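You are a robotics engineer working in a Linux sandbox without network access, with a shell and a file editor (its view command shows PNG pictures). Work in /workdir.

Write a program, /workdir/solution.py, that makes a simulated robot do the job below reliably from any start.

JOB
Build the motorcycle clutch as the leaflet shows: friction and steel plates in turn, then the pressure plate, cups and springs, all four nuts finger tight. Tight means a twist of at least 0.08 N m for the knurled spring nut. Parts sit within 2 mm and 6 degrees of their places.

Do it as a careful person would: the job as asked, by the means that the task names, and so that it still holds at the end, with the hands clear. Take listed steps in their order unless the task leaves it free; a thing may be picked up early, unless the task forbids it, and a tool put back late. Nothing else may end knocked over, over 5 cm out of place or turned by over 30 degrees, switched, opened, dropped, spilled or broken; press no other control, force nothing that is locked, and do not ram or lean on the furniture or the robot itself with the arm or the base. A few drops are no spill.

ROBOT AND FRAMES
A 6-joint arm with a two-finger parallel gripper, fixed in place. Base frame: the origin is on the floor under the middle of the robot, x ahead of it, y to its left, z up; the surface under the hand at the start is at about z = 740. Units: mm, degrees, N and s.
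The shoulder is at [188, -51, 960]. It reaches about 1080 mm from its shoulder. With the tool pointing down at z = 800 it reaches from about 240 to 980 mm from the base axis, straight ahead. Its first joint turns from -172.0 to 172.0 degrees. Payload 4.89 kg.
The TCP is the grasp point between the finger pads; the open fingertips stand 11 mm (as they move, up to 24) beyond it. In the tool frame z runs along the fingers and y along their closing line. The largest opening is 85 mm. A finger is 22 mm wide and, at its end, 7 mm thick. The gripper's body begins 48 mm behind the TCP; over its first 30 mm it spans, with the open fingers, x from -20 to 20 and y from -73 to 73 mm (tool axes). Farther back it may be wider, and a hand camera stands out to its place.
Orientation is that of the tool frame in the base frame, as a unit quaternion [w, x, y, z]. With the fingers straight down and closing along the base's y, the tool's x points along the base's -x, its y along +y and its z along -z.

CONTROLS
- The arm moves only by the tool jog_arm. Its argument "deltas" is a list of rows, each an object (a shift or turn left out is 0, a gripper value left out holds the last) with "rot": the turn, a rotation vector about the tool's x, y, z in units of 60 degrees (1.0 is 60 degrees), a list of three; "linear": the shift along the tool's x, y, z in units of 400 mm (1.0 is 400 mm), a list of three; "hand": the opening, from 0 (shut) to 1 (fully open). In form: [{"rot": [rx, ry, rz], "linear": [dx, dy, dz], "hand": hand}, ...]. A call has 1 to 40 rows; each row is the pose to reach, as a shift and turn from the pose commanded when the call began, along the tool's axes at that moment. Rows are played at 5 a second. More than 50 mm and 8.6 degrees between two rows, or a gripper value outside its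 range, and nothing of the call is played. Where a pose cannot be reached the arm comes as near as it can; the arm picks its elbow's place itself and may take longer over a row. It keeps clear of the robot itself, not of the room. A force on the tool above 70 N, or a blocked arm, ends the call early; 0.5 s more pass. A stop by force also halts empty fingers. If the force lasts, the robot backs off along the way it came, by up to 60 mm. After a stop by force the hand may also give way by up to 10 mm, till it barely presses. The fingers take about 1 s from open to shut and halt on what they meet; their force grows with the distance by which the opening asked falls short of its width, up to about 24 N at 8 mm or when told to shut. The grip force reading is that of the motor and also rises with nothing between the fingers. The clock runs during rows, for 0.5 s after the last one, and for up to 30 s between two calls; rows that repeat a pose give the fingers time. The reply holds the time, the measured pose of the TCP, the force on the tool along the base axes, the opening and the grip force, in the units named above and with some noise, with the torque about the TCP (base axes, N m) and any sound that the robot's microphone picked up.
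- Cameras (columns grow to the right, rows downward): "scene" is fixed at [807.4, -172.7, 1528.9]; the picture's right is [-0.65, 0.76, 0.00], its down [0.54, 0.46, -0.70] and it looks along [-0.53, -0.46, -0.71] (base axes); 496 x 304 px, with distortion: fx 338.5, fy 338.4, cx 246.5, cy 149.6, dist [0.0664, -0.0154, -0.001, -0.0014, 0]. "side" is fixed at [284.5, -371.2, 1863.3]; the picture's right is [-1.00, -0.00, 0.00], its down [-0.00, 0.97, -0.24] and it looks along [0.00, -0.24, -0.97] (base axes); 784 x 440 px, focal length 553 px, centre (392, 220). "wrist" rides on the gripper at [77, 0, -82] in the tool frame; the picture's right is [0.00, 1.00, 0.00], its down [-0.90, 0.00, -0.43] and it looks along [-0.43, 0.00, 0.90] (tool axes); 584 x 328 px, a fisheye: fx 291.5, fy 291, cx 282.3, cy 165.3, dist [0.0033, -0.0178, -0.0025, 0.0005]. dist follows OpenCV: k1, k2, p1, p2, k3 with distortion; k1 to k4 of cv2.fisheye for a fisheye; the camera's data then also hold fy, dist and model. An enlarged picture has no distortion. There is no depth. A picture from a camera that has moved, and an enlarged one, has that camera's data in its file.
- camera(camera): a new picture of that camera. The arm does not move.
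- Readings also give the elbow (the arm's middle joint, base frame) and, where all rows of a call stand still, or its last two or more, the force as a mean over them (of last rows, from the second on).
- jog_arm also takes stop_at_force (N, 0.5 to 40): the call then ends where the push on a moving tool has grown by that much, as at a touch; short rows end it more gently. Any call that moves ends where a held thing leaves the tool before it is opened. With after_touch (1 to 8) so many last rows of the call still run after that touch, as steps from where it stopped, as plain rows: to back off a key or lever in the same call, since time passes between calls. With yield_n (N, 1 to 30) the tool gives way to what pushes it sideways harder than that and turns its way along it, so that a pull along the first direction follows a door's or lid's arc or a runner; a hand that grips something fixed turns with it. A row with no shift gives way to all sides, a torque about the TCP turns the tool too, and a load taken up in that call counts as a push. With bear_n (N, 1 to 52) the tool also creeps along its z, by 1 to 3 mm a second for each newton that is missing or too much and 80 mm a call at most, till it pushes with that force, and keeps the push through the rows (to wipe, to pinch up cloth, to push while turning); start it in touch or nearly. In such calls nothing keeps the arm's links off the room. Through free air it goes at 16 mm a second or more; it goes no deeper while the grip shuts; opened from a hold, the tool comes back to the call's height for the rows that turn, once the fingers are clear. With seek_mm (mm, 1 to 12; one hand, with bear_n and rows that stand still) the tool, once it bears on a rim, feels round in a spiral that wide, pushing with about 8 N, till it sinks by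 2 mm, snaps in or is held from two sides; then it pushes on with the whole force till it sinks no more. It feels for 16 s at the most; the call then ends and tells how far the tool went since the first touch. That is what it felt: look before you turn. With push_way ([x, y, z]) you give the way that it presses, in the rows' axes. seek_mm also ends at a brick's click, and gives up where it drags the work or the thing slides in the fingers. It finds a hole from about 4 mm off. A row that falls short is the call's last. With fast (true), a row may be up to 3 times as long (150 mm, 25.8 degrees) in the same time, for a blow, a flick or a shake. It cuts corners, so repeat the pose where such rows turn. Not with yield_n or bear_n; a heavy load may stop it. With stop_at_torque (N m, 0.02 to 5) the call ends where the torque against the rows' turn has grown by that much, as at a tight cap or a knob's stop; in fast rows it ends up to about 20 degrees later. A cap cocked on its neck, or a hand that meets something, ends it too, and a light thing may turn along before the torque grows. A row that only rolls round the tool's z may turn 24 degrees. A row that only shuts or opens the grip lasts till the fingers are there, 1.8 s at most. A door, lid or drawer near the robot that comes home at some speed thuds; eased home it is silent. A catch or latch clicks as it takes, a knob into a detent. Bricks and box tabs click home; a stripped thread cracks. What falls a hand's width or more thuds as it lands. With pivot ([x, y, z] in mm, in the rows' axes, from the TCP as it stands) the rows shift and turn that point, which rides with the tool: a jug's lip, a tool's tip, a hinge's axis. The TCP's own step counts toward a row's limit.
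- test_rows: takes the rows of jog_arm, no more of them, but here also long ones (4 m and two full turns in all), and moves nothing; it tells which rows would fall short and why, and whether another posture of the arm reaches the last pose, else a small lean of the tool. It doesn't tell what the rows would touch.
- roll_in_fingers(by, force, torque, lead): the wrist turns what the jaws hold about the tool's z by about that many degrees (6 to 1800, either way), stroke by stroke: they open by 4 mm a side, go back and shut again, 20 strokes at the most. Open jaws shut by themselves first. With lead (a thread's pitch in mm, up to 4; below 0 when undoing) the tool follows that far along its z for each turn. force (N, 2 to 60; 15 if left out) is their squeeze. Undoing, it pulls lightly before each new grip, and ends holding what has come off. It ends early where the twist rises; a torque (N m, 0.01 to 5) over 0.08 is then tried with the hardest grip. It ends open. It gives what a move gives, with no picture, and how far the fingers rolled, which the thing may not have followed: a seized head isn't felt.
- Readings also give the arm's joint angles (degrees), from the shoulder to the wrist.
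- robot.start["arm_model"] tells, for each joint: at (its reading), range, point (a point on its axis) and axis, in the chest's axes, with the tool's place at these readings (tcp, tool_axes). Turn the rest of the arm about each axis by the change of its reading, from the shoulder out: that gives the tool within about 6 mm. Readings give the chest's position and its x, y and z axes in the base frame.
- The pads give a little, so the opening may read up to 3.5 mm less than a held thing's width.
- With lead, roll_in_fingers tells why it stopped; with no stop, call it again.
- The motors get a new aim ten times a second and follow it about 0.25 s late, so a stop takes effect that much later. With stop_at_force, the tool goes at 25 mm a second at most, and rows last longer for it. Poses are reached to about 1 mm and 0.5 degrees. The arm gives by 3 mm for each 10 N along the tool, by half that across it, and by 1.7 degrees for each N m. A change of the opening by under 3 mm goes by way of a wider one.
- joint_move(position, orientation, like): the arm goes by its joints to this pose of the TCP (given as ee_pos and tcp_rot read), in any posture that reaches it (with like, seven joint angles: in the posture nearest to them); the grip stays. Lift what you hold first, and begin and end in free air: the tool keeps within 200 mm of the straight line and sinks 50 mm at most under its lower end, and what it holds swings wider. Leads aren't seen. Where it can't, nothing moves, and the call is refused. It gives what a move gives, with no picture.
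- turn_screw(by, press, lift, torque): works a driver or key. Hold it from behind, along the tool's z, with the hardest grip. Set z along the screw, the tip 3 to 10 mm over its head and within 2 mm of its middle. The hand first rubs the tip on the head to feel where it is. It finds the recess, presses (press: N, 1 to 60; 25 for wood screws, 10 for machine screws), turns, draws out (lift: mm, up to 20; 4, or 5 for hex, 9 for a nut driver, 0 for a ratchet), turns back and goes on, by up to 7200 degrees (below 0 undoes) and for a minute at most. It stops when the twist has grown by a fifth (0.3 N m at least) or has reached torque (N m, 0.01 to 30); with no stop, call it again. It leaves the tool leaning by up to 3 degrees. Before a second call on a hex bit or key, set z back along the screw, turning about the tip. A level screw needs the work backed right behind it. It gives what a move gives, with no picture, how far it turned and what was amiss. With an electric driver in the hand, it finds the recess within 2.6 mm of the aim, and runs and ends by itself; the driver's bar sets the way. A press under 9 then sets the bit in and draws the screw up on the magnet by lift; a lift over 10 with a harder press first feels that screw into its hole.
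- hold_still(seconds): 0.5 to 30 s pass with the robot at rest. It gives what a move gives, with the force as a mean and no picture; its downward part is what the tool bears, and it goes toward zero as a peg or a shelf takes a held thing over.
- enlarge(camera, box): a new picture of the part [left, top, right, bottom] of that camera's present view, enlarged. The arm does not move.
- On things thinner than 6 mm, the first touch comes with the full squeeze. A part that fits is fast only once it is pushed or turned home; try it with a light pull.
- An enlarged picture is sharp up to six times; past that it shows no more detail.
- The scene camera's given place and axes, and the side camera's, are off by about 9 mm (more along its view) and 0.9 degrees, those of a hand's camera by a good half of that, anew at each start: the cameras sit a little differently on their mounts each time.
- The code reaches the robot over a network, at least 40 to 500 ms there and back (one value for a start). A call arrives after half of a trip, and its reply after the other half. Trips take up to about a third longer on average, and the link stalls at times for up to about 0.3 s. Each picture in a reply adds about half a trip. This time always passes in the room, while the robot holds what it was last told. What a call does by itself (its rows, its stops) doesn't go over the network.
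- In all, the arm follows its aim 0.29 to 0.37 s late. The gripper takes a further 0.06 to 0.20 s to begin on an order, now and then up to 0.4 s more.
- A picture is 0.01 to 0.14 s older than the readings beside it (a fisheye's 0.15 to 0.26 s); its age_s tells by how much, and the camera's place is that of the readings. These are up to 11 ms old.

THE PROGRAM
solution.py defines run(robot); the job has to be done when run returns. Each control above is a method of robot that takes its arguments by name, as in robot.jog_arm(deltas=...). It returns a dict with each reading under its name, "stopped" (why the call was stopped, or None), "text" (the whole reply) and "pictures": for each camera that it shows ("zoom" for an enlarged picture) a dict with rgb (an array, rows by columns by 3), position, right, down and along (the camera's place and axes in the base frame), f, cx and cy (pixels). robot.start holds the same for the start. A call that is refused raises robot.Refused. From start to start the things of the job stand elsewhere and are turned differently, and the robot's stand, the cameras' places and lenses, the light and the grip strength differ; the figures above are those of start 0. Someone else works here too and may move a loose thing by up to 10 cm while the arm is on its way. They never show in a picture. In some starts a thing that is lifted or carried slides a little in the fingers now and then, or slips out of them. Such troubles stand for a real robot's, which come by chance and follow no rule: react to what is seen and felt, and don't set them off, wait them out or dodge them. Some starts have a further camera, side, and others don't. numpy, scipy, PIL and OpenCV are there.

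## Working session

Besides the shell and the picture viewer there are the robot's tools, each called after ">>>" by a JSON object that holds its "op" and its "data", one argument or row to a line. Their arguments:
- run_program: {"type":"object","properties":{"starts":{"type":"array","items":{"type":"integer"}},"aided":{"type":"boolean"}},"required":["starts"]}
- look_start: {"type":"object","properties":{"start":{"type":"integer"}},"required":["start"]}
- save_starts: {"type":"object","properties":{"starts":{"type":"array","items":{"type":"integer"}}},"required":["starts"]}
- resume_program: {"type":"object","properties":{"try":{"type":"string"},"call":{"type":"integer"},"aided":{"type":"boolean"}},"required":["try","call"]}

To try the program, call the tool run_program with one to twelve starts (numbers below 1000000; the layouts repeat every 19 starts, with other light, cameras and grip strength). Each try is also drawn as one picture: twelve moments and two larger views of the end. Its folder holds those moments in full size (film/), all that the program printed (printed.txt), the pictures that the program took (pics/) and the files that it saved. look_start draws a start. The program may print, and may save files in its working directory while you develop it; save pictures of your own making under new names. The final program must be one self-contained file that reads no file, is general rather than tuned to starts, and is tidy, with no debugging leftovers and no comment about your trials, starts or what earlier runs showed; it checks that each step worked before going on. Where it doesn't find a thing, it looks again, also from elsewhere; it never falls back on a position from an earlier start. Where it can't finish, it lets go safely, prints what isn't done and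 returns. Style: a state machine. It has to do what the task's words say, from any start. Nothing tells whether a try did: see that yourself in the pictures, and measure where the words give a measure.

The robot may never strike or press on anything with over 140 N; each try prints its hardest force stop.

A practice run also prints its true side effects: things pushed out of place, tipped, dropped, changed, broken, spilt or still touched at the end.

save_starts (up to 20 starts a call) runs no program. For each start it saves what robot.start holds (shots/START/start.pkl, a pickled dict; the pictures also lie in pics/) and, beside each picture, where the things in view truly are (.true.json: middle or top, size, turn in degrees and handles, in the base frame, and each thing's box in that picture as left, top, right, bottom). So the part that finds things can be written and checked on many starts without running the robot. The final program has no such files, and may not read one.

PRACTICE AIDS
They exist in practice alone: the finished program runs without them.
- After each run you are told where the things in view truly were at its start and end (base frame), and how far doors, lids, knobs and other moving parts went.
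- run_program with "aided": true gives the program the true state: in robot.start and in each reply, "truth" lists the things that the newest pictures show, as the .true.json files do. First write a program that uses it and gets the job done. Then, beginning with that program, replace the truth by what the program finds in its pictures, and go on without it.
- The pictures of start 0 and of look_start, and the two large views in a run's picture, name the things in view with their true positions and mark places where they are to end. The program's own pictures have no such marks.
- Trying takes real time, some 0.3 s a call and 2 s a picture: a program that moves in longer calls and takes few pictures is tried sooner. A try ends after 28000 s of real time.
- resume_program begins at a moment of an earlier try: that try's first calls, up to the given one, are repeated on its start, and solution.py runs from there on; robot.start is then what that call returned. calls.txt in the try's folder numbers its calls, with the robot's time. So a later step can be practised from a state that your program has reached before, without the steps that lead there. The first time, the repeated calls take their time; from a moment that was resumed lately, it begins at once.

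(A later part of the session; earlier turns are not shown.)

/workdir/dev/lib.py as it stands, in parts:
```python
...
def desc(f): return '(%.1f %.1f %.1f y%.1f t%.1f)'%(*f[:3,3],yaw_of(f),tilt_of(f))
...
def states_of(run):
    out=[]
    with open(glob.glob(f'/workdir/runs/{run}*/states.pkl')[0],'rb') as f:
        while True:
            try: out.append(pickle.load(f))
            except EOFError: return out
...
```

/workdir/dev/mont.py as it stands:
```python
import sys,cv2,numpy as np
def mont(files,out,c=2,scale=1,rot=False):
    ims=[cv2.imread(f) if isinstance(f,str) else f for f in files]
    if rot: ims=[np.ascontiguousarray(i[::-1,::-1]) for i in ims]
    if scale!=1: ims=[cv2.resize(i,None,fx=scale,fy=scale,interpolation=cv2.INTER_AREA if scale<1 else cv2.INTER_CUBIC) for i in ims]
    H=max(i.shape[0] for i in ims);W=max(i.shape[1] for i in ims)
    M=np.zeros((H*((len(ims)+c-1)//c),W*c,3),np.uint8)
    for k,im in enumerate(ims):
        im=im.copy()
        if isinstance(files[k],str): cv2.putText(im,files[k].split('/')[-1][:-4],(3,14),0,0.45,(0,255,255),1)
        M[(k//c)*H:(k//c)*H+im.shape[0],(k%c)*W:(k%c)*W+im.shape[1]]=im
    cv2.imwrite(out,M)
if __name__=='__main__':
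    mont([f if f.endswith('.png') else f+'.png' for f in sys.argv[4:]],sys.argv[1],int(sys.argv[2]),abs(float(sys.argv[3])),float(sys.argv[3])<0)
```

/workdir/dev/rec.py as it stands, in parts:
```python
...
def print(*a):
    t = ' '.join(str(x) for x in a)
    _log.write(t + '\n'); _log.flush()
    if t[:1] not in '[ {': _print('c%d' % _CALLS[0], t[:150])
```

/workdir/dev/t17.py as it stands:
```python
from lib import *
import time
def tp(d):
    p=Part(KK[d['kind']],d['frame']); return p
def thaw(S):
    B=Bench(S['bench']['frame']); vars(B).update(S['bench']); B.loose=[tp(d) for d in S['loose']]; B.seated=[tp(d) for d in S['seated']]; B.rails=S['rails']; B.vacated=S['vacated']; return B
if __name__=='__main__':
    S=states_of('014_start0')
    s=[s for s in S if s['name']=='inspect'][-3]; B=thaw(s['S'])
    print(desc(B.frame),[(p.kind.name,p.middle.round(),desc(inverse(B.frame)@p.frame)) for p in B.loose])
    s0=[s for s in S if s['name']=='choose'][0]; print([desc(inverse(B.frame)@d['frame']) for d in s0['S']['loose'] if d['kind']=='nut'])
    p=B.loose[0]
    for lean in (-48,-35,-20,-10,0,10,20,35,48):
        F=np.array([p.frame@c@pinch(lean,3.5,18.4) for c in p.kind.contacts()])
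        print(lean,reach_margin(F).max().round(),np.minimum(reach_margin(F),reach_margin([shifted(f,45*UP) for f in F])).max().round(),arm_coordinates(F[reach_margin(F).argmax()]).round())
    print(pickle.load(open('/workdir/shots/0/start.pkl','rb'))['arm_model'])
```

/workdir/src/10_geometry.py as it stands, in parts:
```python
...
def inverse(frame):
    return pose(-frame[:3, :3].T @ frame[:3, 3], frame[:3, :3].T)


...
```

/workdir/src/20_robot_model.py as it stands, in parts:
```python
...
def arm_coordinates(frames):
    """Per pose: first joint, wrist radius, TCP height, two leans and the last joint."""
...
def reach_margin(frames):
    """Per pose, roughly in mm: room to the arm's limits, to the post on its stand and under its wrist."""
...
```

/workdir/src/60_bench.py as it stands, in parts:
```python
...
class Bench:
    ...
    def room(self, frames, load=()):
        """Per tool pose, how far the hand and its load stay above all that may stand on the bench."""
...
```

>>> {"op": "run_program", "data": {
  "starts": [41,42,43,44,45,46,47,48]
}}

```text
start 41: the program ran to its end; ended at 572 s after 261 calls; force stops 0; side effects: none; picture: runs/027_start41/film.png
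truly, at the start (base frame, mm): friction plate middle [445.0, -477.0, 755.0], turned 180.0 degrees; steel clutch plate middle [65.0, -477.0, 754.0], turned -177.0 degrees; friction plate middle [445.0, -647.0, 755.0], turned 176.0 degrees; steel clutch plate middle [65.0, -647.0, 754.0], turned 178.0 degrees; friction plate middle [615.0, -477.0, 755.0], turned -175.0 degrees; steel clutch plate middle [-89.0, -478.0, 754.0], turned -177.0 degrees; friction plate middle [615.0, -647.0, 755.0], turned 177.0 degrees; pressure plate middle [75.0, -457.0, 766.0], turned 168.0 degrees; spring cup middle [340.0, -560.0, 750.0], turned -81.0 degrees; clutch spring middle [168.0, -641.0, 755.0], turned -31.0 degrees; spring cup middle [227.0, -489.0, 750.0], turned 158.0 degrees; clutch spring middle [335.0, -496.0, 755.0], turned -169.0 degrees; spring cup middle [262.0, -410.0, 750.0], turned -82.0 degrees; clutch spring middle [331.0, -376.0, 755.0], turned -47.0 degrees; spring cup middle [292.0, -497.0, 750.0], turned 50.0 degrees; clutch spring middle [168.0, -686.0, 755.0], turned -23.0 degrees
truly, at the end (base frame, mm): friction plate middle [255.0, -639.0, 780.0], turned -180.0 degrees; steel clutch plate middle [65.0, -477.0, 754.0], turned -177.0 degrees; friction plate middle [255.0, -640.0, 774.0], turned 180.0 degrees; steel clutch plate middle [256.0, -640.0, 777.0], turned 180.0 degrees; friction plate middle [615.0, -477.0, 755.0], turned -175.0 degrees; steel clutch plate middle [255.0, -641.0, 784.0], turned -180.0 degrees; friction plate middle [255.0, -640.0, 787.0], turned 180.0 degrees; pressure plate middle [75.0, -457.0, 766.0], turned 168.0 degrees; spring cup middle [340.0, -560.0, 750.0], turned -81.0 degrees; clutch spring middle [168.0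, -641.0, 755.0], turned -31.0 degrees; spring cup middle [227.0, -489.0, 750.0], turned 158.0 degrees; clutch spring middle [335.0, -496.0, 755.0], turned -169.0 degrees; spring cup middle [262.0, -410.0, 750.0], turned -82.0 degrees; clutch spring middle [331.0, -376.0, 755.0], turned -47.0 degrees; spring cup middle [292.0, -497.0, 750.0], turned 50.0 degrees; clutch spring middle [168.0, -686.0, 755.0], turned -23.0 degrees
c259 inspect: no route
c259 inspect: no route
c259 inspect: no route
c259 inspect: no route
c259 inspect: no route
c259 inspect: no route
c259 inspect: no route
c259 inspect: no route
c259 inspect: no route
c259 inspect: no route
c259 inspect: no route
c259 inspect: no route
c259 inspect: no route
c259 inspect: no route
c259 inspect: no route
c261 not done: steel plate, friction plate, pressure plate, cup, cup, cup, cup, spring, spring, spring, spring, nut, nut, nut, nut
c261 END t571 seated 5 cpu 162 wall 492

start 42: the program ran to its end; ended at 1790 s after 696 calls; force stops 0; side effects: none; picture: runs/027_start42/film.png
truly, at the start (base frame, mm): friction plate middle [395.0, -527.0, 755.0], turned 180.0 degrees; steel clutch plate middle [15.0, -527.0, 754.0], turned -177.0 degrees; friction plate middle [395.0, -697.0, 755.0], turned 176.0 degrees; steel clutch plate middle [15.0, -697.0, 754.0], turned 178.0 degrees; friction plate middle [555.0, -502.0, 754.0], turned -177.0 degrees; steel clutch plate middle [-155.0, -527.0, 754.0], turned -179.0 degrees; friction plate middle [565.0, -697.0, 755.0], turned 177.0 degrees; pressure plate middle [-207.0, -565.0, 766.0], turned -131.0 degrees; spring cup middle [131.0, -547.0, 750.0], turned -130.0 degrees; clutch spring middle [262.0, -789.0, 755.0], turned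 -87.0 degrees; spring cup middle [281.0, -523.0, 750.0], turned -148.0 degrees; clutch spring middle [98.0, -432.0, 755.0], turned -139.0 degrees; spring cup middle [170.0, -443.0, 750.0], turned 56.0 degrees; clutch spring middle [218.0, -465.0, 755.0], turned 149.0 degrees; spring cup middle [194.0, -567.0, 750.0], turned -113.0 degrees; clutch spring middle [119.0, -606.0, 755.0], turned 78.0 degrees
truly, at the end (base frame, mm): friction plate middle [205.0, -690.0, 780.0], turned -180.0 degrees; friction plate middle [205.0, -689.0, 774.0], turned 180.0 degrees; friction plate middle [205.0, -690.0, 793.0], turned 180.0 degrees; friction plate middle [205.0, -690.0, 787.0], turned -180.0 degrees; pressure plate middle [205.0, -691.0, 806.0], turned -90.0 degrees; spring cup middle [226.0, -712.0, 791.0], turned -114.0 degrees; clutch spring middle [226.0, -712.0, 798.0], turned -86.0 degrees; spring cup middle [226.0, -669.0, 791.0], turned -117.0 degrees; spring cup middle [184.0, -713.0, 791.0], turned 66.0 degrees; clutch spring middle [227.0, -669.0, 798.0], turned 149.0 degrees; spring cup middle [183.0, -668.0, 791.0], turned -112.0 degrees; clutch spring middle [184.0, -712.0, 798.0], turned 94.0 degrees; knurled spring nut middle [227.0, -668.0, 820.0], turned 130.0 degrees; knurled spring nut middle [183.0, -668.0, 820.0], turned 23.0 degrees; knurled spring nut middle [183.0, -712.0, 820.0], turned -74.0 degrees; knurled spring nut middle [227.0, -712.0, 820.0], turned 20.0 degrees
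c696 the clutch is built
c696 END t1790 seated 20 cpu 90 wall 1125

start 43: the program ran to its end; ended at 1939 s after 804 calls; force stops 0; side effects: none; picture: runs/027_start43/film.png
truly, at the start (base frame, mm): friction plate middle [545.0, -577.0, 755.0], turned 180.0 degrees; steel clutch plate middle [165.0, -577.0, 754.0], turned -177.0 degrees; friction plate middle [545.0, -747.0, 755.0], turned 176.0 degrees; steel clutch plate middle [165.0, -748.0, 754.0], turned 179.0 degrees; friction plate middle [741.0, -571.0, 755.0], turned -176.0 degrees; steel clutch plate middle [4.0, -573.0, 754.0], turned -179.0 degrees; friction plate middle [715.0, -747.0, 755.0], turned 177.0 degrees; pressure plate middle [94.0, -722.0, 766.0], turned -90.0 degrees; spring cup middle [386.0, -630.0, 750.0], turned -120.0 degrees; clutch spring middle [428.0, -622.0, 755.0], turned -4.0 degrees; spring cup middle [383.0, -565.0, 750.0], turned -41.0 degrees; clutch spring middle [298.0, -593.0, 755.0], turned 179.0 degrees; spring cup middle [377.0, -842.0, 750.0], turned 147.0 degrees; clutch spring middle [106.0, -477.0, 755.0], turned -50.0 degrees; spring cup middle [440.0, -480.0, 750.0], turned 91.0 degrees; clutch spring middle [285.0, -522.0, 755.0], turned 110.0 degrees
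truly, at the end (base frame, mm): friction plate middle [356.0, -740.0, 780.0], turned -180.0 degrees; steel clutch plate middle [355.0, -740.0, 777.0], turned -180.0 degrees; friction plate middle [354.0, -740.0, 774.0], turned 180.0 degrees; steel clutch plate middle [355.0, -739.0, 784.0], turned 180.0 degrees; friction plate middle [355.0, -740.0, 793.0], turned -180.0 degrees; steel clutch plate middle [355.0, -740.0, 790.0], turned -180.0 degrees; friction plate middle [355.0, -740.0, 787.0], turned -180.0 degrees; pressure plate middle [355.0, -740.0, 806.0], turned -90.0 degrees; spring cup middle [377.0, -718.0, 791.0], turned -130.0 degrees; clutch spring middle [333.0, -718.0, 798.0], turned -2.0 degrees; spring cup middle [333.0, -762.0, 791.0], turned -54.0 degrees; clutch spring middle [376.0, -761.0, 798.0], turned -177.0 degrees; spring cup middle [377.0, -761.0, 791.0], turned 153.0 degrees; clutch spring middle [377.0, -718.0, 798.0], turned -49.0 degrees; spring cup middle [333.0, -719.0, 791.0], turned 96.0 degrees; clutch spring middle [334.0, -762.0, 798.0], turned 85.0 degrees
c79 carry: the steel plate slipped out
c80 search: stopped in row 2: the held thing left the tool; the commanded pose is now the measured one
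c804 the clutch is built
c804 END t1938 seated 20 cpu 92 wall 1260

start 44: the program ran to its end; ended at 1620 s after 660 calls; force stops 0; side effects: none; picture: runs/027_start44/film.png
truly, at the start (base frame, mm): friction plate middle [345.0, -527.0, 755.0], turned 180.0 degrees; steel clutch plate middle [-35.0, -527.0, 754.0], turned -177.0 degrees; friction plate middle [345.0, -697.0, 755.0], turned 176.0 degrees; steel clutch plate middle [-35.0, -697.0, 754.0], turned 178.0 degrees; friction plate middle [507.0, -529.0, 755.0], turned -177.0 degrees; steel clutch plate middle [-205.0, -526.0, 754.0], turned 180.0 degrees; friction plate middle [515.0, -697.0, 755.0], turned 177.0 degrees; pressure plate middle [-213.0, -629.0, 765.0], turned -2.0 degrees; spring cup middle [190.0, -796.0, 750.0], turned -90.0 degrees; clutch spring middle [146.0, -837.0, 755.0], turned 11.0 degrees; spring cup middle [232.0, -537.0, 750.0], turned -67.0 degrees; clutch spring middle [159.0, -433.0, 755.0], turned -20.0 degrees; spring cup middle [182.0, -552.0, 750.0], turned -16.0 degrees; clutch spring middle [146.0, -786.0, 755.0], turned -25.0 degrees; spring cup middle [210.0, -602.0, 750.0], turned -127.0 degrees; clutch spring middle [3.0, -792.0, 755.0], turned 26.0 degrees
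truly, at the end (base frame, mm): friction plate middle [155.0, -689.0, 780.0], turned -180.0 degrees; steel clutch plate middle [155.0, -690.0, 784.0], turned 180.0 degrees; friction plate middle [155.0, -690.0, 774.0], turned -180.0 degrees; steel clutch plate middle [155.0, -690.0, 777.0], turned 180.0 degrees; friction plate middle [155.0, -691.0, 793.0], turned 180.0 degrees; steel clutch plate middle [155.0, -691.0, 790.0], turned -180.0 degrees; friction plate middle [155.0, -691.0, 787.0], turned -180.0 degrees; pressure plate middle [155.0, -690.0, 806.0], turned -90.0 degrees; spring cup middle [133.0, -668.0, 791.0], turned -89.0 degrees; clutch spring middle [134.0, -712.0, 798.0], turned -20.0 degrees; spring cup middle [176.0, -712.0, 791.0], turned -115.0 degrees; clutch spring middle [133.0, -668.0, 798.0], turned -4.0 degrees; spring cup middle [134.0, -712.0, 791.0], turned -25.0 degrees; clutch spring middle [177.0, -712.0, 798.0], turned -10.0 degrees; spring cup middle [176.0, -668.0, 791.0], turned -143.0 degrees; clutch spring middle [176.0, -668.0, 798.0], turned 24.0 degrees
c660 the clutch is built
c660 END t1619 seated 20 cpu 78 wall 1016

start 45: the program ran to its end; ended at 1909 s after 722 calls; force stops 0; side effects: none; picture: runs/027_start45/film.png
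truly, at the start (base frame, mm): friction plate middle [793.0, -23.0, 755.0], turned -135.0 degrees; steel clutch plate middle [525.0, -291.0, 754.0], turned -132.0 degrees; friction plate middle [914.0, -143.0, 755.0], turned -139.0 degrees; steel clutch plate middle [645.0, -412.0, 754.0], turned -137.0 degrees; friction plate middle [907.0, 118.0, 755.0], turned -132.0 degrees; steel clutch plate middle [426.0, -410.0, 754.0], turned -130.0 degrees; friction plate middle [1034.0, -23.0, 755.0], turned -138.0 degrees; pressure plate middle [599.0, -491.0, 766.0], turned -26.0 degrees; spring cup middle [832.0, -346.0, 750.0], turned 27.0 degrees; clutch spring middle [728.0, -358.0, 755.0], turned -34.0 degrees; spring cup middle [691.0, -177.0, 750.0], turned -63.0 degrees; clutch spring middle [571.0, -205.0, 755.0], turned -115.0 degrees; spring cup middle [646.0, -247.0, 750.0], turned -171.0 degrees; clutch spring middle [341.0, -335.0, 755.0], turned 174.0 degrees; spring cup middle [683.0, -302.0, 750.0], turned 133.0 degrees; clutch spring middle [703.0, -101.0, 755.0], turned -24.0 degrees
truly, at the end (base frame, mm): friction plate middle [774.0, -272.0, 780.0], turned -135.0 degrees; steel clutch plate middle [774.0, -272.0, 777.0], turned -135.0 degrees; friction plate middle [774.0, -272.0, 774.0], turned -135.0 degrees; steel clutch plate middle [774.0, -272.0, 784.0], turned -135.0 degrees; friction plate middle [774.0, -272.0, 793.0], turned -135.0 degrees; steel clutch plate middle [774.0, -272.0, 790.0], turned -45.0 degrees; friction plate middle [774.0, -272.0, 787.0], turned -135.0 degrees; pressure plate middle [774.0, -272.0, 806.0], turned 45.0 degrees; spring cup middle [774.0, -303.0, 791.0], turned 8.0 degrees; clutch spring middle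 [774.0, -302.0, 798.0], turned -36.0 degrees; spring cup middle [774.0, -241.0, 791.0], turned -77.0 degrees; clutch spring middle [743.0, -271.0, 798.0], turned -144.0 degrees; spring cup middle [805.0, -271.0, 791.0], turned -158.0 degrees; clutch spring middle [805.0, -272.0, 798.0], turned -142.0 degrees; spring cup middle [743.0, -272.0, 791.0], turned 121.0 degrees; clutch spring middle [774.0, -241.0, 798.0], turned -40.0 degrees
c722 the clutch is built
c722 END t1908 seated 20 cpu 95 wall 1180

start 46: the program ran to its end; ended at 1829 s after 715 calls; force stops 0; side effects: none; picture: runs/027_start46/film.png
truly, at the start (base frame, mm): friction plate middle [495.0, -577.0, 755.0], turned 180.0 degrees; steel clutch plate middle [115.0, -577.0, 754.0], turned -177.0 degrees; friction plate middle [495.0, -747.0, 755.0], turned 176.0 degrees; steel clutch plate middle [115.0, -747.0, 754.0], turned 178.0 degrees; friction plate middle [686.0, -549.0, 753.0], turned -171.0 degrees; steel clutch plate middle [-55.0, -577.0, 754.0], turned -179.0 degrees; friction plate middle [665.0, -747.0, 755.0], turned 177.0 degrees; pressure plate middle [76.0, -655.0, 766.0], turned 146.0 degrees; spring cup middle [370.0, -649.0, 750.0], turned 149.0 degrees; clutch spring middle [215.0, -822.0, 755.0], turned 110.0 degrees; spring cup middle [293.0, -607.0, 750.0], turned -172.0 degrees; clutch spring middle [209.0, -517.0, 755.0], turned 106.0 degrees; spring cup middle [262.0, -840.0, 750.0], turned -100.0 degrees; clutch spring middle [480.0, -480.0, 755.0], turned -7.0 degrees; spring cup middle [226.0, -587.0, 750.0], turned 36.0 degrees; clutch spring middle [255.0, -652.0, 755.0], turned -5.0 degrees
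truly, at the end (base frame, mm): friction plate middle [305.0, -740.0, 780.0], turned 180.0 degrees; steel clutch plate middle [305.0, -741.0, 784.0], turned 180.0 degrees; friction plate middle [305.0, -740.0, 774.0], turned 180.0 degrees; steel clutch plate middle [305.0, -740.0, 777.0], turned 180.0 degrees; friction plate middle [305.0, -740.0, 793.0], turned 180.0 degrees; steel clutch plate middle [305.0, -740.0, 790.0], turned 180.0 degrees; friction plate middle [305.0, -740.0, 787.0], turned 180.0 degrees; pressure plate middle [304.0, -740.0, 806.0], turned -180.0 degrees; spring cup middle [326.0, -718.0, 791.0], turned 156.0 degrees; clutch spring middle [283.0, -762.0, 798.0], turned 109.0 degrees; spring cup middle [283.0, -762.0, 791.0], turned -174.0 degrees; clutch spring middle [327.0, -718.0, 798.0], turned 108.0 degrees; spring cup middle [326.0, -762.0, 791.0], turned -68.0 degrees; clutch spring middle [326.0, -762.0, 798.0], turned 7.0 degrees; spring cup middle [282.0, -718.0, 791.0], turned 82.0 degrees; clutch spring middle [283.0, -718.0, 798.0], turned -5.0 degrees
c715 the clutch is built
c715 END t1828 seated 20 cpu 88 wall 1113

start 47: the program ran to its end; ended at 2295 s after 774 calls; force stops 0; side effects: none; picture: runs/027_start47/film.png
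truly, at the start (base frame, mm): friction plate middle [545.0, -577.0, 755.0], turned 180.0 degrees; steel clutch plate middle [165.0, -578.0, 754.0], turned -178.0 degrees; friction plate middle [545.0, -747.0, 755.0], turned 176.0 degrees; steel clutch plate middle [165.0, -747.0, 754.0], turned 178.0 degrees; friction plate middle [732.0, -548.0, 753.0], turned -176.0 degrees; steel clutch plate middle [-5.0, -577.0, 754.0], turned -179.0 degrees; friction plate middle [715.0, -747.0, 755.0], turned 177.0 degrees; pressure plate middle [149.0, -599.0, 766.0], turned 96.0 degrees; spring cup middle [422.0, -628.0, 750.0], turned -175.0 degrees; clutch spring middle [281.0, -656.0, 755.0], turned -110.0 degrees; spring cup middle [351.0, -620.0, 750.0], turned -79.0 degrees; clutch spring middle [453.0, -864.0, 755.0], turned 124.0 degrees; spring cup middle [567.0, -478.0, 750.0], turned -74.0 degrees; clutch spring middle [65.0, -480.0, 755.0], turned -156.0 degrees; spring cup middle [383.0, -569.0, 750.0], turned -84.0 degrees; clutch spring middle [278.0, -616.0, 755.0], turned 21.0 degrees
truly, at the end (base frame, mm): friction plate middle [355.0, -741.0, 780.0], turned -180.0 degrees; steel clutch plate middle [355.0, -739.0, 790.0], turned 180.0 degrees; friction plate middle [354.0, -741.0, 774.0], turned 180.0 degrees; steel clutch plate middle [355.0, -741.0, 777.0], turned 180.0 degrees; friction plate middle [355.0, -740.0, 793.0], turned 135.0 degrees; steel clutch plate middle [355.0, -740.0, 784.0], turned 179.0 degrees; friction plate middle [354.0, -740.0, 787.0], turned 180.0 degrees; pressure plate middle [354.0, -740.0, 806.0], turned 180.0 degrees; spring cup middle [333.0, -762.0, 791.0], turned 165.0 degrees; clutch spring middle [333.0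, -717.0, 798.0], turned -94.0 degrees; spring cup middle [377.0, -718.0, 791.0], turned -83.0 degrees; clutch spring middle [376.0, -718.0, 798.0], turned 85.0 degrees; spring cup middle [377.0, -762.0, 791.0], turned -63.0 degrees; clutch spring middle [333.0, -762.0, 798.0], turned -158.0 degrees; spring cup middle [333.0, -718.0, 791.0], turned -52.0 degrees; clutch spring middle [377.0, -761.0, 798.0], turned 35.0 degrees
c194 check: the steel plate does not sit in its place
c774 the clutch is built
c774 END t2294 seated 20 cpu 216 wall 1432

start 48: the program ran to its end; ended at 1814 s after 786 calls; force stops 0; side effects: none; picture: runs/027_start48/film.png
truly, at the start (base frame, mm): friction plate middle [495.0, -527.0, 755.0], turned -180.0 degrees; steel clutch plate middle [115.0, -527.0, 754.0], turned -177.0 degrees; friction plate middle [495.0, -697.0, 755.0], turned 176.0 degrees; steel clutch plate middle [115.0, -697.0, 754.0], turned 178.0 degrees; friction plate middle [665.0, -527.0, 755.0], turned -175.0 degrees; steel clutch plate middle [-54.0, -526.0, 754.0], turned -179.0 degrees; friction plate middle [665.0, -697.0, 755.0], turned 177.0 degrees; pressure plate middle [-112.0, -546.0, 766.0], turned 58.0 degrees; spring cup middle [276.0, -588.0, 750.0], turned -145.0 degrees; clutch spring middle [388.0, -643.0, 755.0], turned -110.0 degrees; spring cup middle [326.0, -561.0, 750.0], turned -95.0 degrees; clutch spring middle [314.0, -492.0, 755.0], turned -144.0 degrees; spring cup middle [224.0, -451.0, 750.0], turned -26.0 degrees; clutch spring middle [228.0, -582.0, 755.0], turned 154.0 degrees; spring cup middle [212.0, -649.0, 750.0], turned 25.0 degrees; clutch spring middle [388.0, -515.0, 755.0], turned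 69.0 degrees
truly, at the end (base frame, mm): friction plate middle [305.0, -690.0, 780.0], turned 180.0 degrees; steel clutch plate middle [305.0, -690.0, 784.0], turned -180.0 degrees; friction plate middle [305.0, -690.0, 774.0], turned 180.0 degrees; steel clutch plate middle [306.0, -690.0, 777.0], turned 180.0 degrees; friction plate middle [305.0, -690.0, 793.0], turned -180.0 degrees; steel clutch plate middle [305.0, -690.0, 790.0], turned 179.0 degrees; friction plate middle [305.0, -690.0, 787.0], turned -179.0 degrees; pressure plate middle [305.0, -690.0, 806.0], turned 90.0 degrees; spring cup middle [283.0, -668.0, 791.0], turned -142.0 degrees; clutch spring middle [327.0, -668.0, 798.0], turned -111.0 degrees; spring cup middle [327.0, -712.0, 791.0], turned -93.0 degrees; clutch spring middle [284.0, -712.0, 798.0], turned -145.0 degrees; spring cup middle [327.0, -669.0, 791.0], turned 7.0 degrees; clutch spring middle [283.0, -668.0, 798.0], turned 138.0 degrees; spring cup middle [283.0, -711.0, 791.0], turned 51.0 degrees; clutch spring middle [328.0, -712.0, 798.0], turned 54.0 degrees
c583 pick: the spring is not where it was
c786 the clutch is built
c786 END t1813 seated 20 cpu 92 wall 1200
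```

```bash
cd /workdir; grep -v "fit see_held\|fit pick\|release" runs/027_start41/log.txt | cut -c1-200 | head -60; cd dev; python3 - <<'E'
from lib import *
from t17 import thaw
S=states_of('027_start41'); s=[s for s in S if s['name']=='inspect'][-1]; B=thaw(s['S'])
print(desc(B.frame), desc(inverse(B.frame)@B.leaflet), B.leaflet_half)
for p in B.loose: print(p.kind.name, desc(inverse(B.frame)@p.frame))
print(desc(s['arm']['aim']), arm_coordinates(s['arm']['aim']), reach_margin([s['arm']['aim']]), B.room(np.array([s['arm']['aim']])))
E
cat ../src/20_robot_model.py
```

```text
[c0 t0] find_basket 
    fit locate_basket v0 d [ 0.09  1.8  -4.05] [-0.1 -0.  -0. ] a0.90
[c3 t4] calibrate 
   calibrated 12 0.3460028218138973 (254.7 -639.7 740.3 y-0.0 t0.0)
[c27 t45] survey 
[c39 t65] choose ste[-190, -7] fri[190, -7] cup[84, 80] cup[37, 144] spr[80, 144] nut[-46, 108] spr[-87, -46] nut[68, -92] spr[-87, -1] cup[-28, 152] fri[359, -8] fri[359, 163] fri[190, 163] spr[76, 2
[c39 t65] inspect #0 friction plate (189.6 -6.9 10.8 y41.0 t0.3)
[c41 t87] pick lean 0 sq 1 open 31.7 low 0
[c47 t100] carry 
[c50 t106] insert 
[c79 t150] check 
   sits friction plate (0.1 -0.7 -0.5 y-0.1 t0.3) a0.83 c1.00
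[c82 t153] inspect #1 steel plate (-189.8 -6.7 11.9 y43.0 t0.1)
[c84 t156] pick lean 0 sq 1 open 28.4 low 0
[c89 t167] carry 
[c92 t173] insert 
[c101 t185] check 
   sits steel plate (0.2 0.2 9.5 y-1.2 t0.4) a0.51 c1.00
   sits steel plate (0.5 -0.4 -0.3 y-0.1 t0.2) a0.59 c1.00
[c106 t191] inspect #2 friction plate (190.1 163.3 12.0 y-0.0 t0.6)
[c108 t194] pick lean 0 sq 1 open 31.7 low 0
[c113 t206] carry 
[c116 t213] insert 
[c136 t243] check 
   sits friction plate (-0.2 0.6 0.6 y0.0 t0.9) a0.80 c1.00
[c139 t246] inspect #3 steel plate (-345.0 162.2 12.2 y2.7 t0.2)
[c141 t250] pick lean 35 sq 0 open 28.4 low 0
[c148 t264] carry 
[c151 t270] set_aside lean 35 to (-189.8 -6.9 12.7 y-2.0 t0.2)
   lowered True [-0.1  -0.29 -0.29] [-0.1  0.2  1.1]
[c156 t277] inspect #3 steel plate (-189.8 -6.9 12.7 y-2.0 t0.2)
[c159 t281] pick lean 0 sq 1 open 28.4 low 0
[c165 t294] carry 
[c168 t300] insert 
[c192 t335] check 
   sits steel plate (-0.5 -0.2 -0.0 y0.1 t0.3) a0.64 c1.00
[c195 t338] inspect #4 friction plate (359.2 -8.1 11.3 y42.0 t0.5)
[c197 t342] pick lean 0 sq 1 open 31.7 low 0
[c202 t354] carry 
[c205 t360] insert 
[c232 t401] check 
   sits friction plate (-0.1 -0.1 0.0 y-0.3 t0.1) a0.84 c1.00
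[c235 t404] search 
   sits steel plate (-0.4 -0.3 -1.3 y0.1 t2.3) a0.80 c0.00
   fallen []
[c237 t406] search 
   fallen []
[c239 t418] search 
   fallen []
[c241 t431] search 
   fallen []
[c243 t442] search 
   fallen []
[c245 t454] search 
   fallen []
[c247 t467] search 
   fallen []
[c249 t479] search 
   fallen []
[c251 t492] search 
(254.7 -639.7 740.3 y-0.0 t0.0) (81.7 -170.5 0.0 y10.5 t0.0) 214.5
cup (84.6 79.6 -0.0 y0.0 t0.0)
cup (37.1 143.1 0.0 y0.0 t0.1)
spring (80.3 144.1 0.0 y0.0 t0.1)
nut (-45.5 107.7 -0.0 y0.0 t0.0)
spring (-87.2 -46.0 0.0 y0.0 t0.1)
nut (68.3 -91.8 0.0 y0.0 t0.0)
spring (-86.9 -1.1 -0.0 y0.0 t0.0)
cup (-28.6 151.7 0.0 y0.0 t0.1)
friction plate (359.8 163.1 12.2 y5.0 t0.1)
spring (76.4 264.0 0.1 y0.0 t0.0)
pressure plate (-180.1 183.2 14.7 y78.1 t0.1)
cup (7.3 229.7 0.1 y0.0 t0.1)
nut (-81.9 240.0 0.0 y0.0 t0.0)
nut (58.6 215.6 0.1 y0.0 t0.0)
steel plate (-554.2 189.4 43.4 y22.3 t39.9)
(-35.3 -415.5 882.1 y-20.0 t142.0) [[-101.14  449.07  882.07   -6.86  -37.47  -78.81]] [16.68] [9.3]


# ---------------------------------------------------------------- the robot's shape and reach

SHOULDER = np.array([60.0, 0.0, 960.0])
UPPER_ARM, FOREARM, SIDE_OFFSET, WRIST_OFFSET, TOOL_LENGTH = 425.0, 392.0, 134.0, 100.0, 242.0
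POST = np.array([-97.0, -168.0])
MAX_OPENING, FINGER_HALF = 85.0, 11.0


def tip_length(opening):
    """How far the fingertips stand beyond the TCP."""
    return 11.0 + np.sqrt(57.5 ** 2 - (opening / 2 - 5.5) ** 2) - 44.1


def finger_boxes(opening):
    """The gripper as boxes (half width, inner y, outer y, near z, far z) of its +y side."""
    y, tip = opening / 2, tip_length(opening)
    return [(11.0, y, y + 7.5, tip - 38, tip),
            (8.0, y, y + 15.0, tip - 38, tip - 6),
            (20.0, max(y - 8, 0.0), y + 24.0, tip - 60, tip - 36),
            (15.0, y, 0.5 * y + 52.0, tip - 85, tip - 43)]


def hand_boxes(opening, squeezed):
    """The same for the whole hand, with the room that the fingers close over, as (low, high)."""
    reach = tip_length(squeezed) - tip_length(opening)
    boxes = [[(-half, min(inner, squeezed / 2), near), (half, outer, far + reach)]
             for half, inner, outer, near, far in finger_boxes(opening)]
    return np.array(boxes + [[(-38, -73, -80), (38, 73, -48)], [(50, -30, -115), (105, 30, -65)],
                             [(-65, -65, -310), (65, 65, -80)]], float)


def box_corners(boxes):
    """The corners of the boxes and of their mirror images in y."""
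    corners = np.array([corner for box in boxes for corner in itertools.product(*box.T)])
    return np.vstack([corners, corners * [1, -1, 1]])


def arm_coordinates(frames):
    """Per pose: first joint, wrist radius, TCP height, two leans and the last joint."""
    frames = np.asarray(frames).reshape(-1, 4, 4)
    x, z = frames[:, :3, 0], frames[:, :3, 2]
    wrist = frames[:, :3, 3] - z * TOOL_LENGTH - SHOULDER
    radius = np.sqrt(np.maximum(wrist[:, 0] ** 2 + wrist[:, 1] ** 2 - SIDE_OFFSET ** 2, 1.0))
    first = np.arctan2(wrist[:, 1], wrist[:, 0]) - np.arctan2(SIDE_OFFSET, radius)
    outward = np.stack([np.cos(first), np.sin(first), 0 * first], 1)
    left = np.cross(UP, outward)
    link = np.cross(z, left)
    link /= np.linalg.norm(link, axis=1, keepdims=True)
    pitch = np.arctan2(link[:, 2], (link * outward).sum(1))
    roll = np.arcsin(np.clip((z * left).sum(1), -1, 1))
    last = np.arctan2((np.cross(x, link) * z).sum(1), -(link * x).sum(1))
    return np.stack([np.degrees(first), radius, frames[:, 2, 3],
                     np.degrees(pitch), np.degrees(roll), np.degrees(last)], 1)


def frames_from(coordinates):
    """The inverse of arm_coordinates."""
    first, radius, height, pitch, roll, last = np.atleast_2d(coordinates).T
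    base = Rotation.from_euler('z', first[:, None], degrees=True).as_matrix()
    hand = Rotation.from_euler('YXZ', np.stack([-pitch, -roll, last], 1), degrees=True).as_matrix()
    frames = np.tile(np.eye(4), (len(first), 1, 1))
    frames[:, :3, :3] = base @ tool_down(0) @ hand
    frames[:, :3, 3] = (SHOULDER + base[:, :, 0] * radius[:, None] + base[:, :, 1] * SIDE_OFFSET
                        + frames[:, :3, 2] * TOOL_LENGTH)
    frames[:, 2, 3] = height
    return frames


def reach_margin(frames):
    """Per pose, roughly in mm: room to the arm's limits, to the post on its stand and under its wrist."""
    frames = np.asarray(frames).reshape(-1, 4, 4)
    first, radius, height, pitch, _, last = arm_coordinates(frames).T
    out = radius - WRIST_OFFSET * np.cos(np.radians(pitch))
    up = (height - frames[:, 2, 2] * TOOL_LENGTH - SHOULDER[2]
          - WRIST_OFFSET * np.sin(np.radians(pitch)))
    distance = np.hypot(out, up)
    cosine = (UPPER_ARM ** 2 + distance ** 2 - FOREARM ** 2) / (2 * UPPER_ARM * distance)
    elbow = UPPER_ARM * np.cos(np.arctan2(up, out) + np.arccos(np.clip(cosine, -1, 1)))
    share = np.linspace(0, 1, 15)
    along = elbow[:, None] + (out - elbow)[:, None] * share
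    post = POST - SHOULDER[:2]
    c, s = np.cos(np.radians(first))[:, None], np.sin(np.radians(first))[:, None]
    gap = np.hypot(post[0] * c + post[1] * s - along, post[1] * c - post[0] * s - 7.0)
    past_post = (gap - 102.0 - 10.0 * np.minimum(1, 8 * share)).min(1)
    return np.min([past_post, UPPER_ARM + FOREARM - 7.0 - distance, out - 160.0, up + 100.0,
                   2 * (168.0 - abs(last)), 5 * (first + 142.0), 5 * (165.0 - first)], 0)
```

```bash
cd /workdir; grep -v "fit pick" runs/027_start47/log.txt | cut -c1-200 | awk '/\[c1[67][0-9]/{f=1} /inspect #4/{f=0} f' | head -60; echo; grep -v "fit pick" runs/027_start43/log.txt | cut -c1-200 | awk '/\[c7[0-9]/{f=1} /inspect #2/{f=0} f' | head -40; sed -n 74,82p runs/027_start43/trace.txt | cut -c1-250
```

```text
[c162 t327] rub_home 
[c165 t342] check 
   sits steel plate (-0.2 0.3 4.0 y-0.2 t4.8) a0.45 c1.00
   sits steel plate (-0.1 0.2 3.5 y-0.5 t4.7) a0.56 c1.00
   caught (-0.0 0.1 42.4 y-0.5 t0.2) 0.38373715697438904
[c170 t353] rub_home 
[c173 t369] check 
   sits steel plate (0.1 0.2 3.9 y-0.3 t4.8) a0.53 c1.00
   sits steel plate (-0.1 0.3 3.4 y-0.4 t4.1) a0.59 c1.00
   caught (-0.1 0.4 45.9 y-0.5 t3.8) 0.3780406319386593
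[c178 t381] rub_home 
[c181 t396] check 
   sits steel plate (0.3 0.1 3.2 y-0.4 t4.0) a0.56 c1.00
   sits steel plate (0.3 -0.1 3.0 y-0.8 t5.3) a0.54 c1.00
   caught (0.3 0.1 42.7 y-0.5 t0.3) 0.40019003876812287
[c186 t406] rub_home 
[c189 t422] check 
   sits steel plate (-0.2 -0.1 3.3 y-0.1 t4.4) a0.51 c1.00
   sits steel plate (0.3 0.1 3.6 y-0.5 t5.2) a0.52 c1.00
check: the steel plate does not sit in its place
[c194 t429] recover 
[c194 t429] search 
   sits steel plate (0.0 0.5 0.9 y-0.5 t0.1) a0.81 c1.00

[c70 t124] inspect #1 steel plate (-190.0 163.0 12.2 y3.0 t0.2)
[c72 t127] pick lean 0 sq 1 open 28.4 low 0
[c78 t138] carry 
carry: the steel plate slipped out
[c79 t140] recover 
[c79 t140] search 
search: stopped in row 2: the held thing left the tool; the commanded pose is now the measured one
[c80 t141] recover 
[c81 t143] search 
[c84 t146] inspect #1 steel plate (-189.9 163.5 12.6 y2.9 t0.1)
[c86 t150] pick lean 0 sq 1 open 28.4 low 0
[c91 t161] carry 
[c94 t166] insert 
    fit see_held v29 d [-0.    0.13 -0.1 ] [-0.  -0.3  0.1] a0.92
    fit see_held v30 d [ 0.17 -0.53  1.99] [ 3.2 -0.2 -0. ] a0.81
    fit see_held v31 d [-0.08  0.19  0.31] [-0.  0.  0.] a0.88
   release [-0.02 -0.01  0.12 -0.06  0.18  0.03]
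[c139 t228] check 
   sits steel plate (-0.2 -0.0 -0.4 y0.2 t0.2) a0.54 c1.00
[c708 t1111] tighten 
{'stopped': None, 'time_s': 1176.8, 'ee_pos': [377.2, -718.5, 845.3], 'contact_force': [0.7, 0.5, 0.2], 'mean force': [0.07, 0.08, 0.15], 'ft_torque': [0.01, 0.0, 0.0], 'grip_width': 28.7, 'grip_force
{'stopped': None, 'time_s': 1238.4, 'ee_pos': [377.0, -718.3, 842.8], 'contact_force': [-0.5, -0.4, -0.1], 'mean force': [-0.16, -0.17, 0.38], 'ft_torque': [0.04, 0.0, 0.0], 'grip_width': 28.7, 'grip_
{'stopped': None, 'time_s': 1308.0, 'ee_pos': [376.8, -718.6, 841.8], 'contact_force': [0.3, 0.4, 1.6], 'mean force': [0.17, -0.15, -0.13], 'ft_torque': [0.03, -0.02, 0.02], 'grip_width': 29.0, 'grip_
{'stopped': 'the twist at the wrist rose to the torque asked for', 'time_s': 1323.0, 'ee_pos': [376.7, -718.7, 841.9], 'contact_force': [-0.9, -0.5, 0.1], 'mean force': [-0.08, 0.1, 0.1], 'ft_torque':
[c712 t1323] check 
   sits nut (0.0 -0.2 -0.4 y0.0 t0.0) a1.00 c0.16
[c715 t1326] inspect #17 nut (78.4 217.8 0.0 y0.0 t0.0)
[c717 t1329] examine nut [ 78. 218.   6.]
   stance nut (78.3 217.6 -0.1 y11.6 t0.3) low -0.1
   examined 1.39 0.77
[c723 t1339] pick lean 0 sq 1 open 30.4 low 0
[c731 t1354] carry 
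[c734 t1360] insert 
    fit see_held v130 d [-0.15  0.04  0.04] [ 0.3 -0.7  0. ] a0.91
    fit see_held v131 d [-0.1  -0.03  0.04] [ 0.1 -0.2  0. ] a0.95
   lowered True [-0.29 -0.3   0.28] [-0.5 -0.7 -0.8]
[c741 t1368] tighten 
{'stopped': None, 'time_s': 1429.1, 'ee_pos': [332.7, -717.7, 847.6], 'contact_force': [0.3, 0.4, 0.4], 'mean force': [0.04, 0.13, -0.1], 'ft_torque': [-0.01, 0.01, 0.03], 'grip_width': 28.8, 'grip_fo
{'stopped': None, 'time_s': 1490.7, 'ee_pos': [333.1, -717.9, 846.7], 'contact_force': [0.8, -0.8, 0.0], 'mean force': [-0.06, -0.16, 0.02], 'ft_torque': [-0.02, 0.0, 0.0], 'grip_width': 28.8, 'grip_f
{'stopped': 'the twist at the wrist rose to the torque asked for', 'time_s': 1527.8, 'ee_pos': [333.1, -717.9, 845.9], 'contact_force': [0.6, -0.1, -1.0], 'mean force': [0.12, 0.12, 0.1], 'ft_torque':
74 pick enlarge 
75 pick jog_arm time_s=132.4 ee_pos=[162.2, -522.9, 788.1] contact_force=[0.0, 0.8, -0.5] ft_torque=[-0.04, 0.0, 0.01] grip_width=28.9
76 pick jog_arm time_s=133.8 ee_pos=[161.5, -522.4, 787.4] contact_force=[0.1, -0.1, 0.6] ft_torque=[0.04, -0.03, 0.01] grip_width=28.9
77 pick jog_arm time_s=136.6 ee_pos=[161.8, -521.5, 772.5] contact_force=[-0.4, 0.5, 0.3] ft_torque=[-0.03, 0.0, -0.03] grip_width=28.9
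78 pick jog_arm time_s=138.5 ee_pos=[161.8, -521.4, 772.7] contact_force=[0.6, 0.4, 0.4] ft_torque=[-0.11, 0.02, 0.01] grip_width=16.3
79 carry jog_arm time_s=139.9 ee_pos=[162.0, -522.3, 788.3] contact_force=[-0.9, 0.2, -0.4] ft_torque=[-0.01, -0.01, 0.0] grip_width=0.2
80 search jog_arm time_s=140.8 ee_pos=[161.7, -522.5, 788.5] contact_force=[-0.5, -0.3, 0.7] ft_torque=[0.01, -0.01, -0.04] grip_width=0.2 stopped=stopped in row 2: the held thing left the tool; the commanded pose is now the measured one
81 recover jog_arm time_s=142.6 ee_pos=[161.8, -522.5, 788.5] contact_force=[0.5, -0.3, 0.2] ft_torque=[-0.03, -0.01, -0.02] grip_width=29.0
82 search jog_arm time_s=143.9 ee_pos=[163.2, -521.8, 814.7] contact_force=[0.4, 0.2, -0.3] ft_torque=[0.0, 0.01, 0.03] grip_width=29.0
```

```bash
cd /workdir; ls; ls src dev; wc -l src/*; ls runs | tail -20
```

```text
dev
pics
runs
shots
solution.py
src
src_bak_0010
start0
v
dev:
base.py
e0.pkl
e1.py
e2.py
e3.py
e4.py
e5.py
ed.py
fin.sh
geo.py
inj1.py
inj2.py
inj3.py
inj4.py
inj5.py
k1.py
k2.py
kin.py
lib.py
m0.npy
m1.py
m2.py
m3.py
m4.py
mk.sh
mont.py
rec.py
sv.py
t1.py
t10.py
t11.py
t12.py
t13.py
t14.py
t15.py
t16.py
t17.py
t18.py
t19.py
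t2.py
t20.py
t21.py
t22.py
t23.py
t24.py
t25.py
t26.py
t27.py
t28.py
t29.py
t3.py
t30.py
t31.py
t32.py
t33.py
t34.py
t35.py
t36.py
t37.py
t38.py
t39.py
t4.py
t40.py
t41.py
t42.py
t43.py
t44.py
t45.py
t5.py
t6.py
t7.py
t8.py
t9.py

src:
10_geometry.py
20_robot_model.py
30_vision.py
40_basket.py
50_parts.py
55_finding.py
60_bench.py
62_fallen.py
63_grips.py
65_places.py
70_arm.py
80_job.py
   106 src/10_geometry.py
    88 src/20_robot_model.py
   293 src/30_vision.py
   127 src/40_basket.py
   227 src/50_parts.py
   232 src/55_finding.py
   171 src/60_bench.py
   140 src/62_fallen.py
   138 src/63_grips.py
   105 src/65_places.py
   183 src/70_arm.py
   524 src/80_job.py
  2334 total
025_start29
025_start30
025_start31
025_start32
025_start33
025_start34
025_start35
025_start36
026_start37
026_start38
026_start39
026_start40
027_start41
027_start42
027_start43
027_start44
027_start45
027_start46
027_start47
027_start48
```

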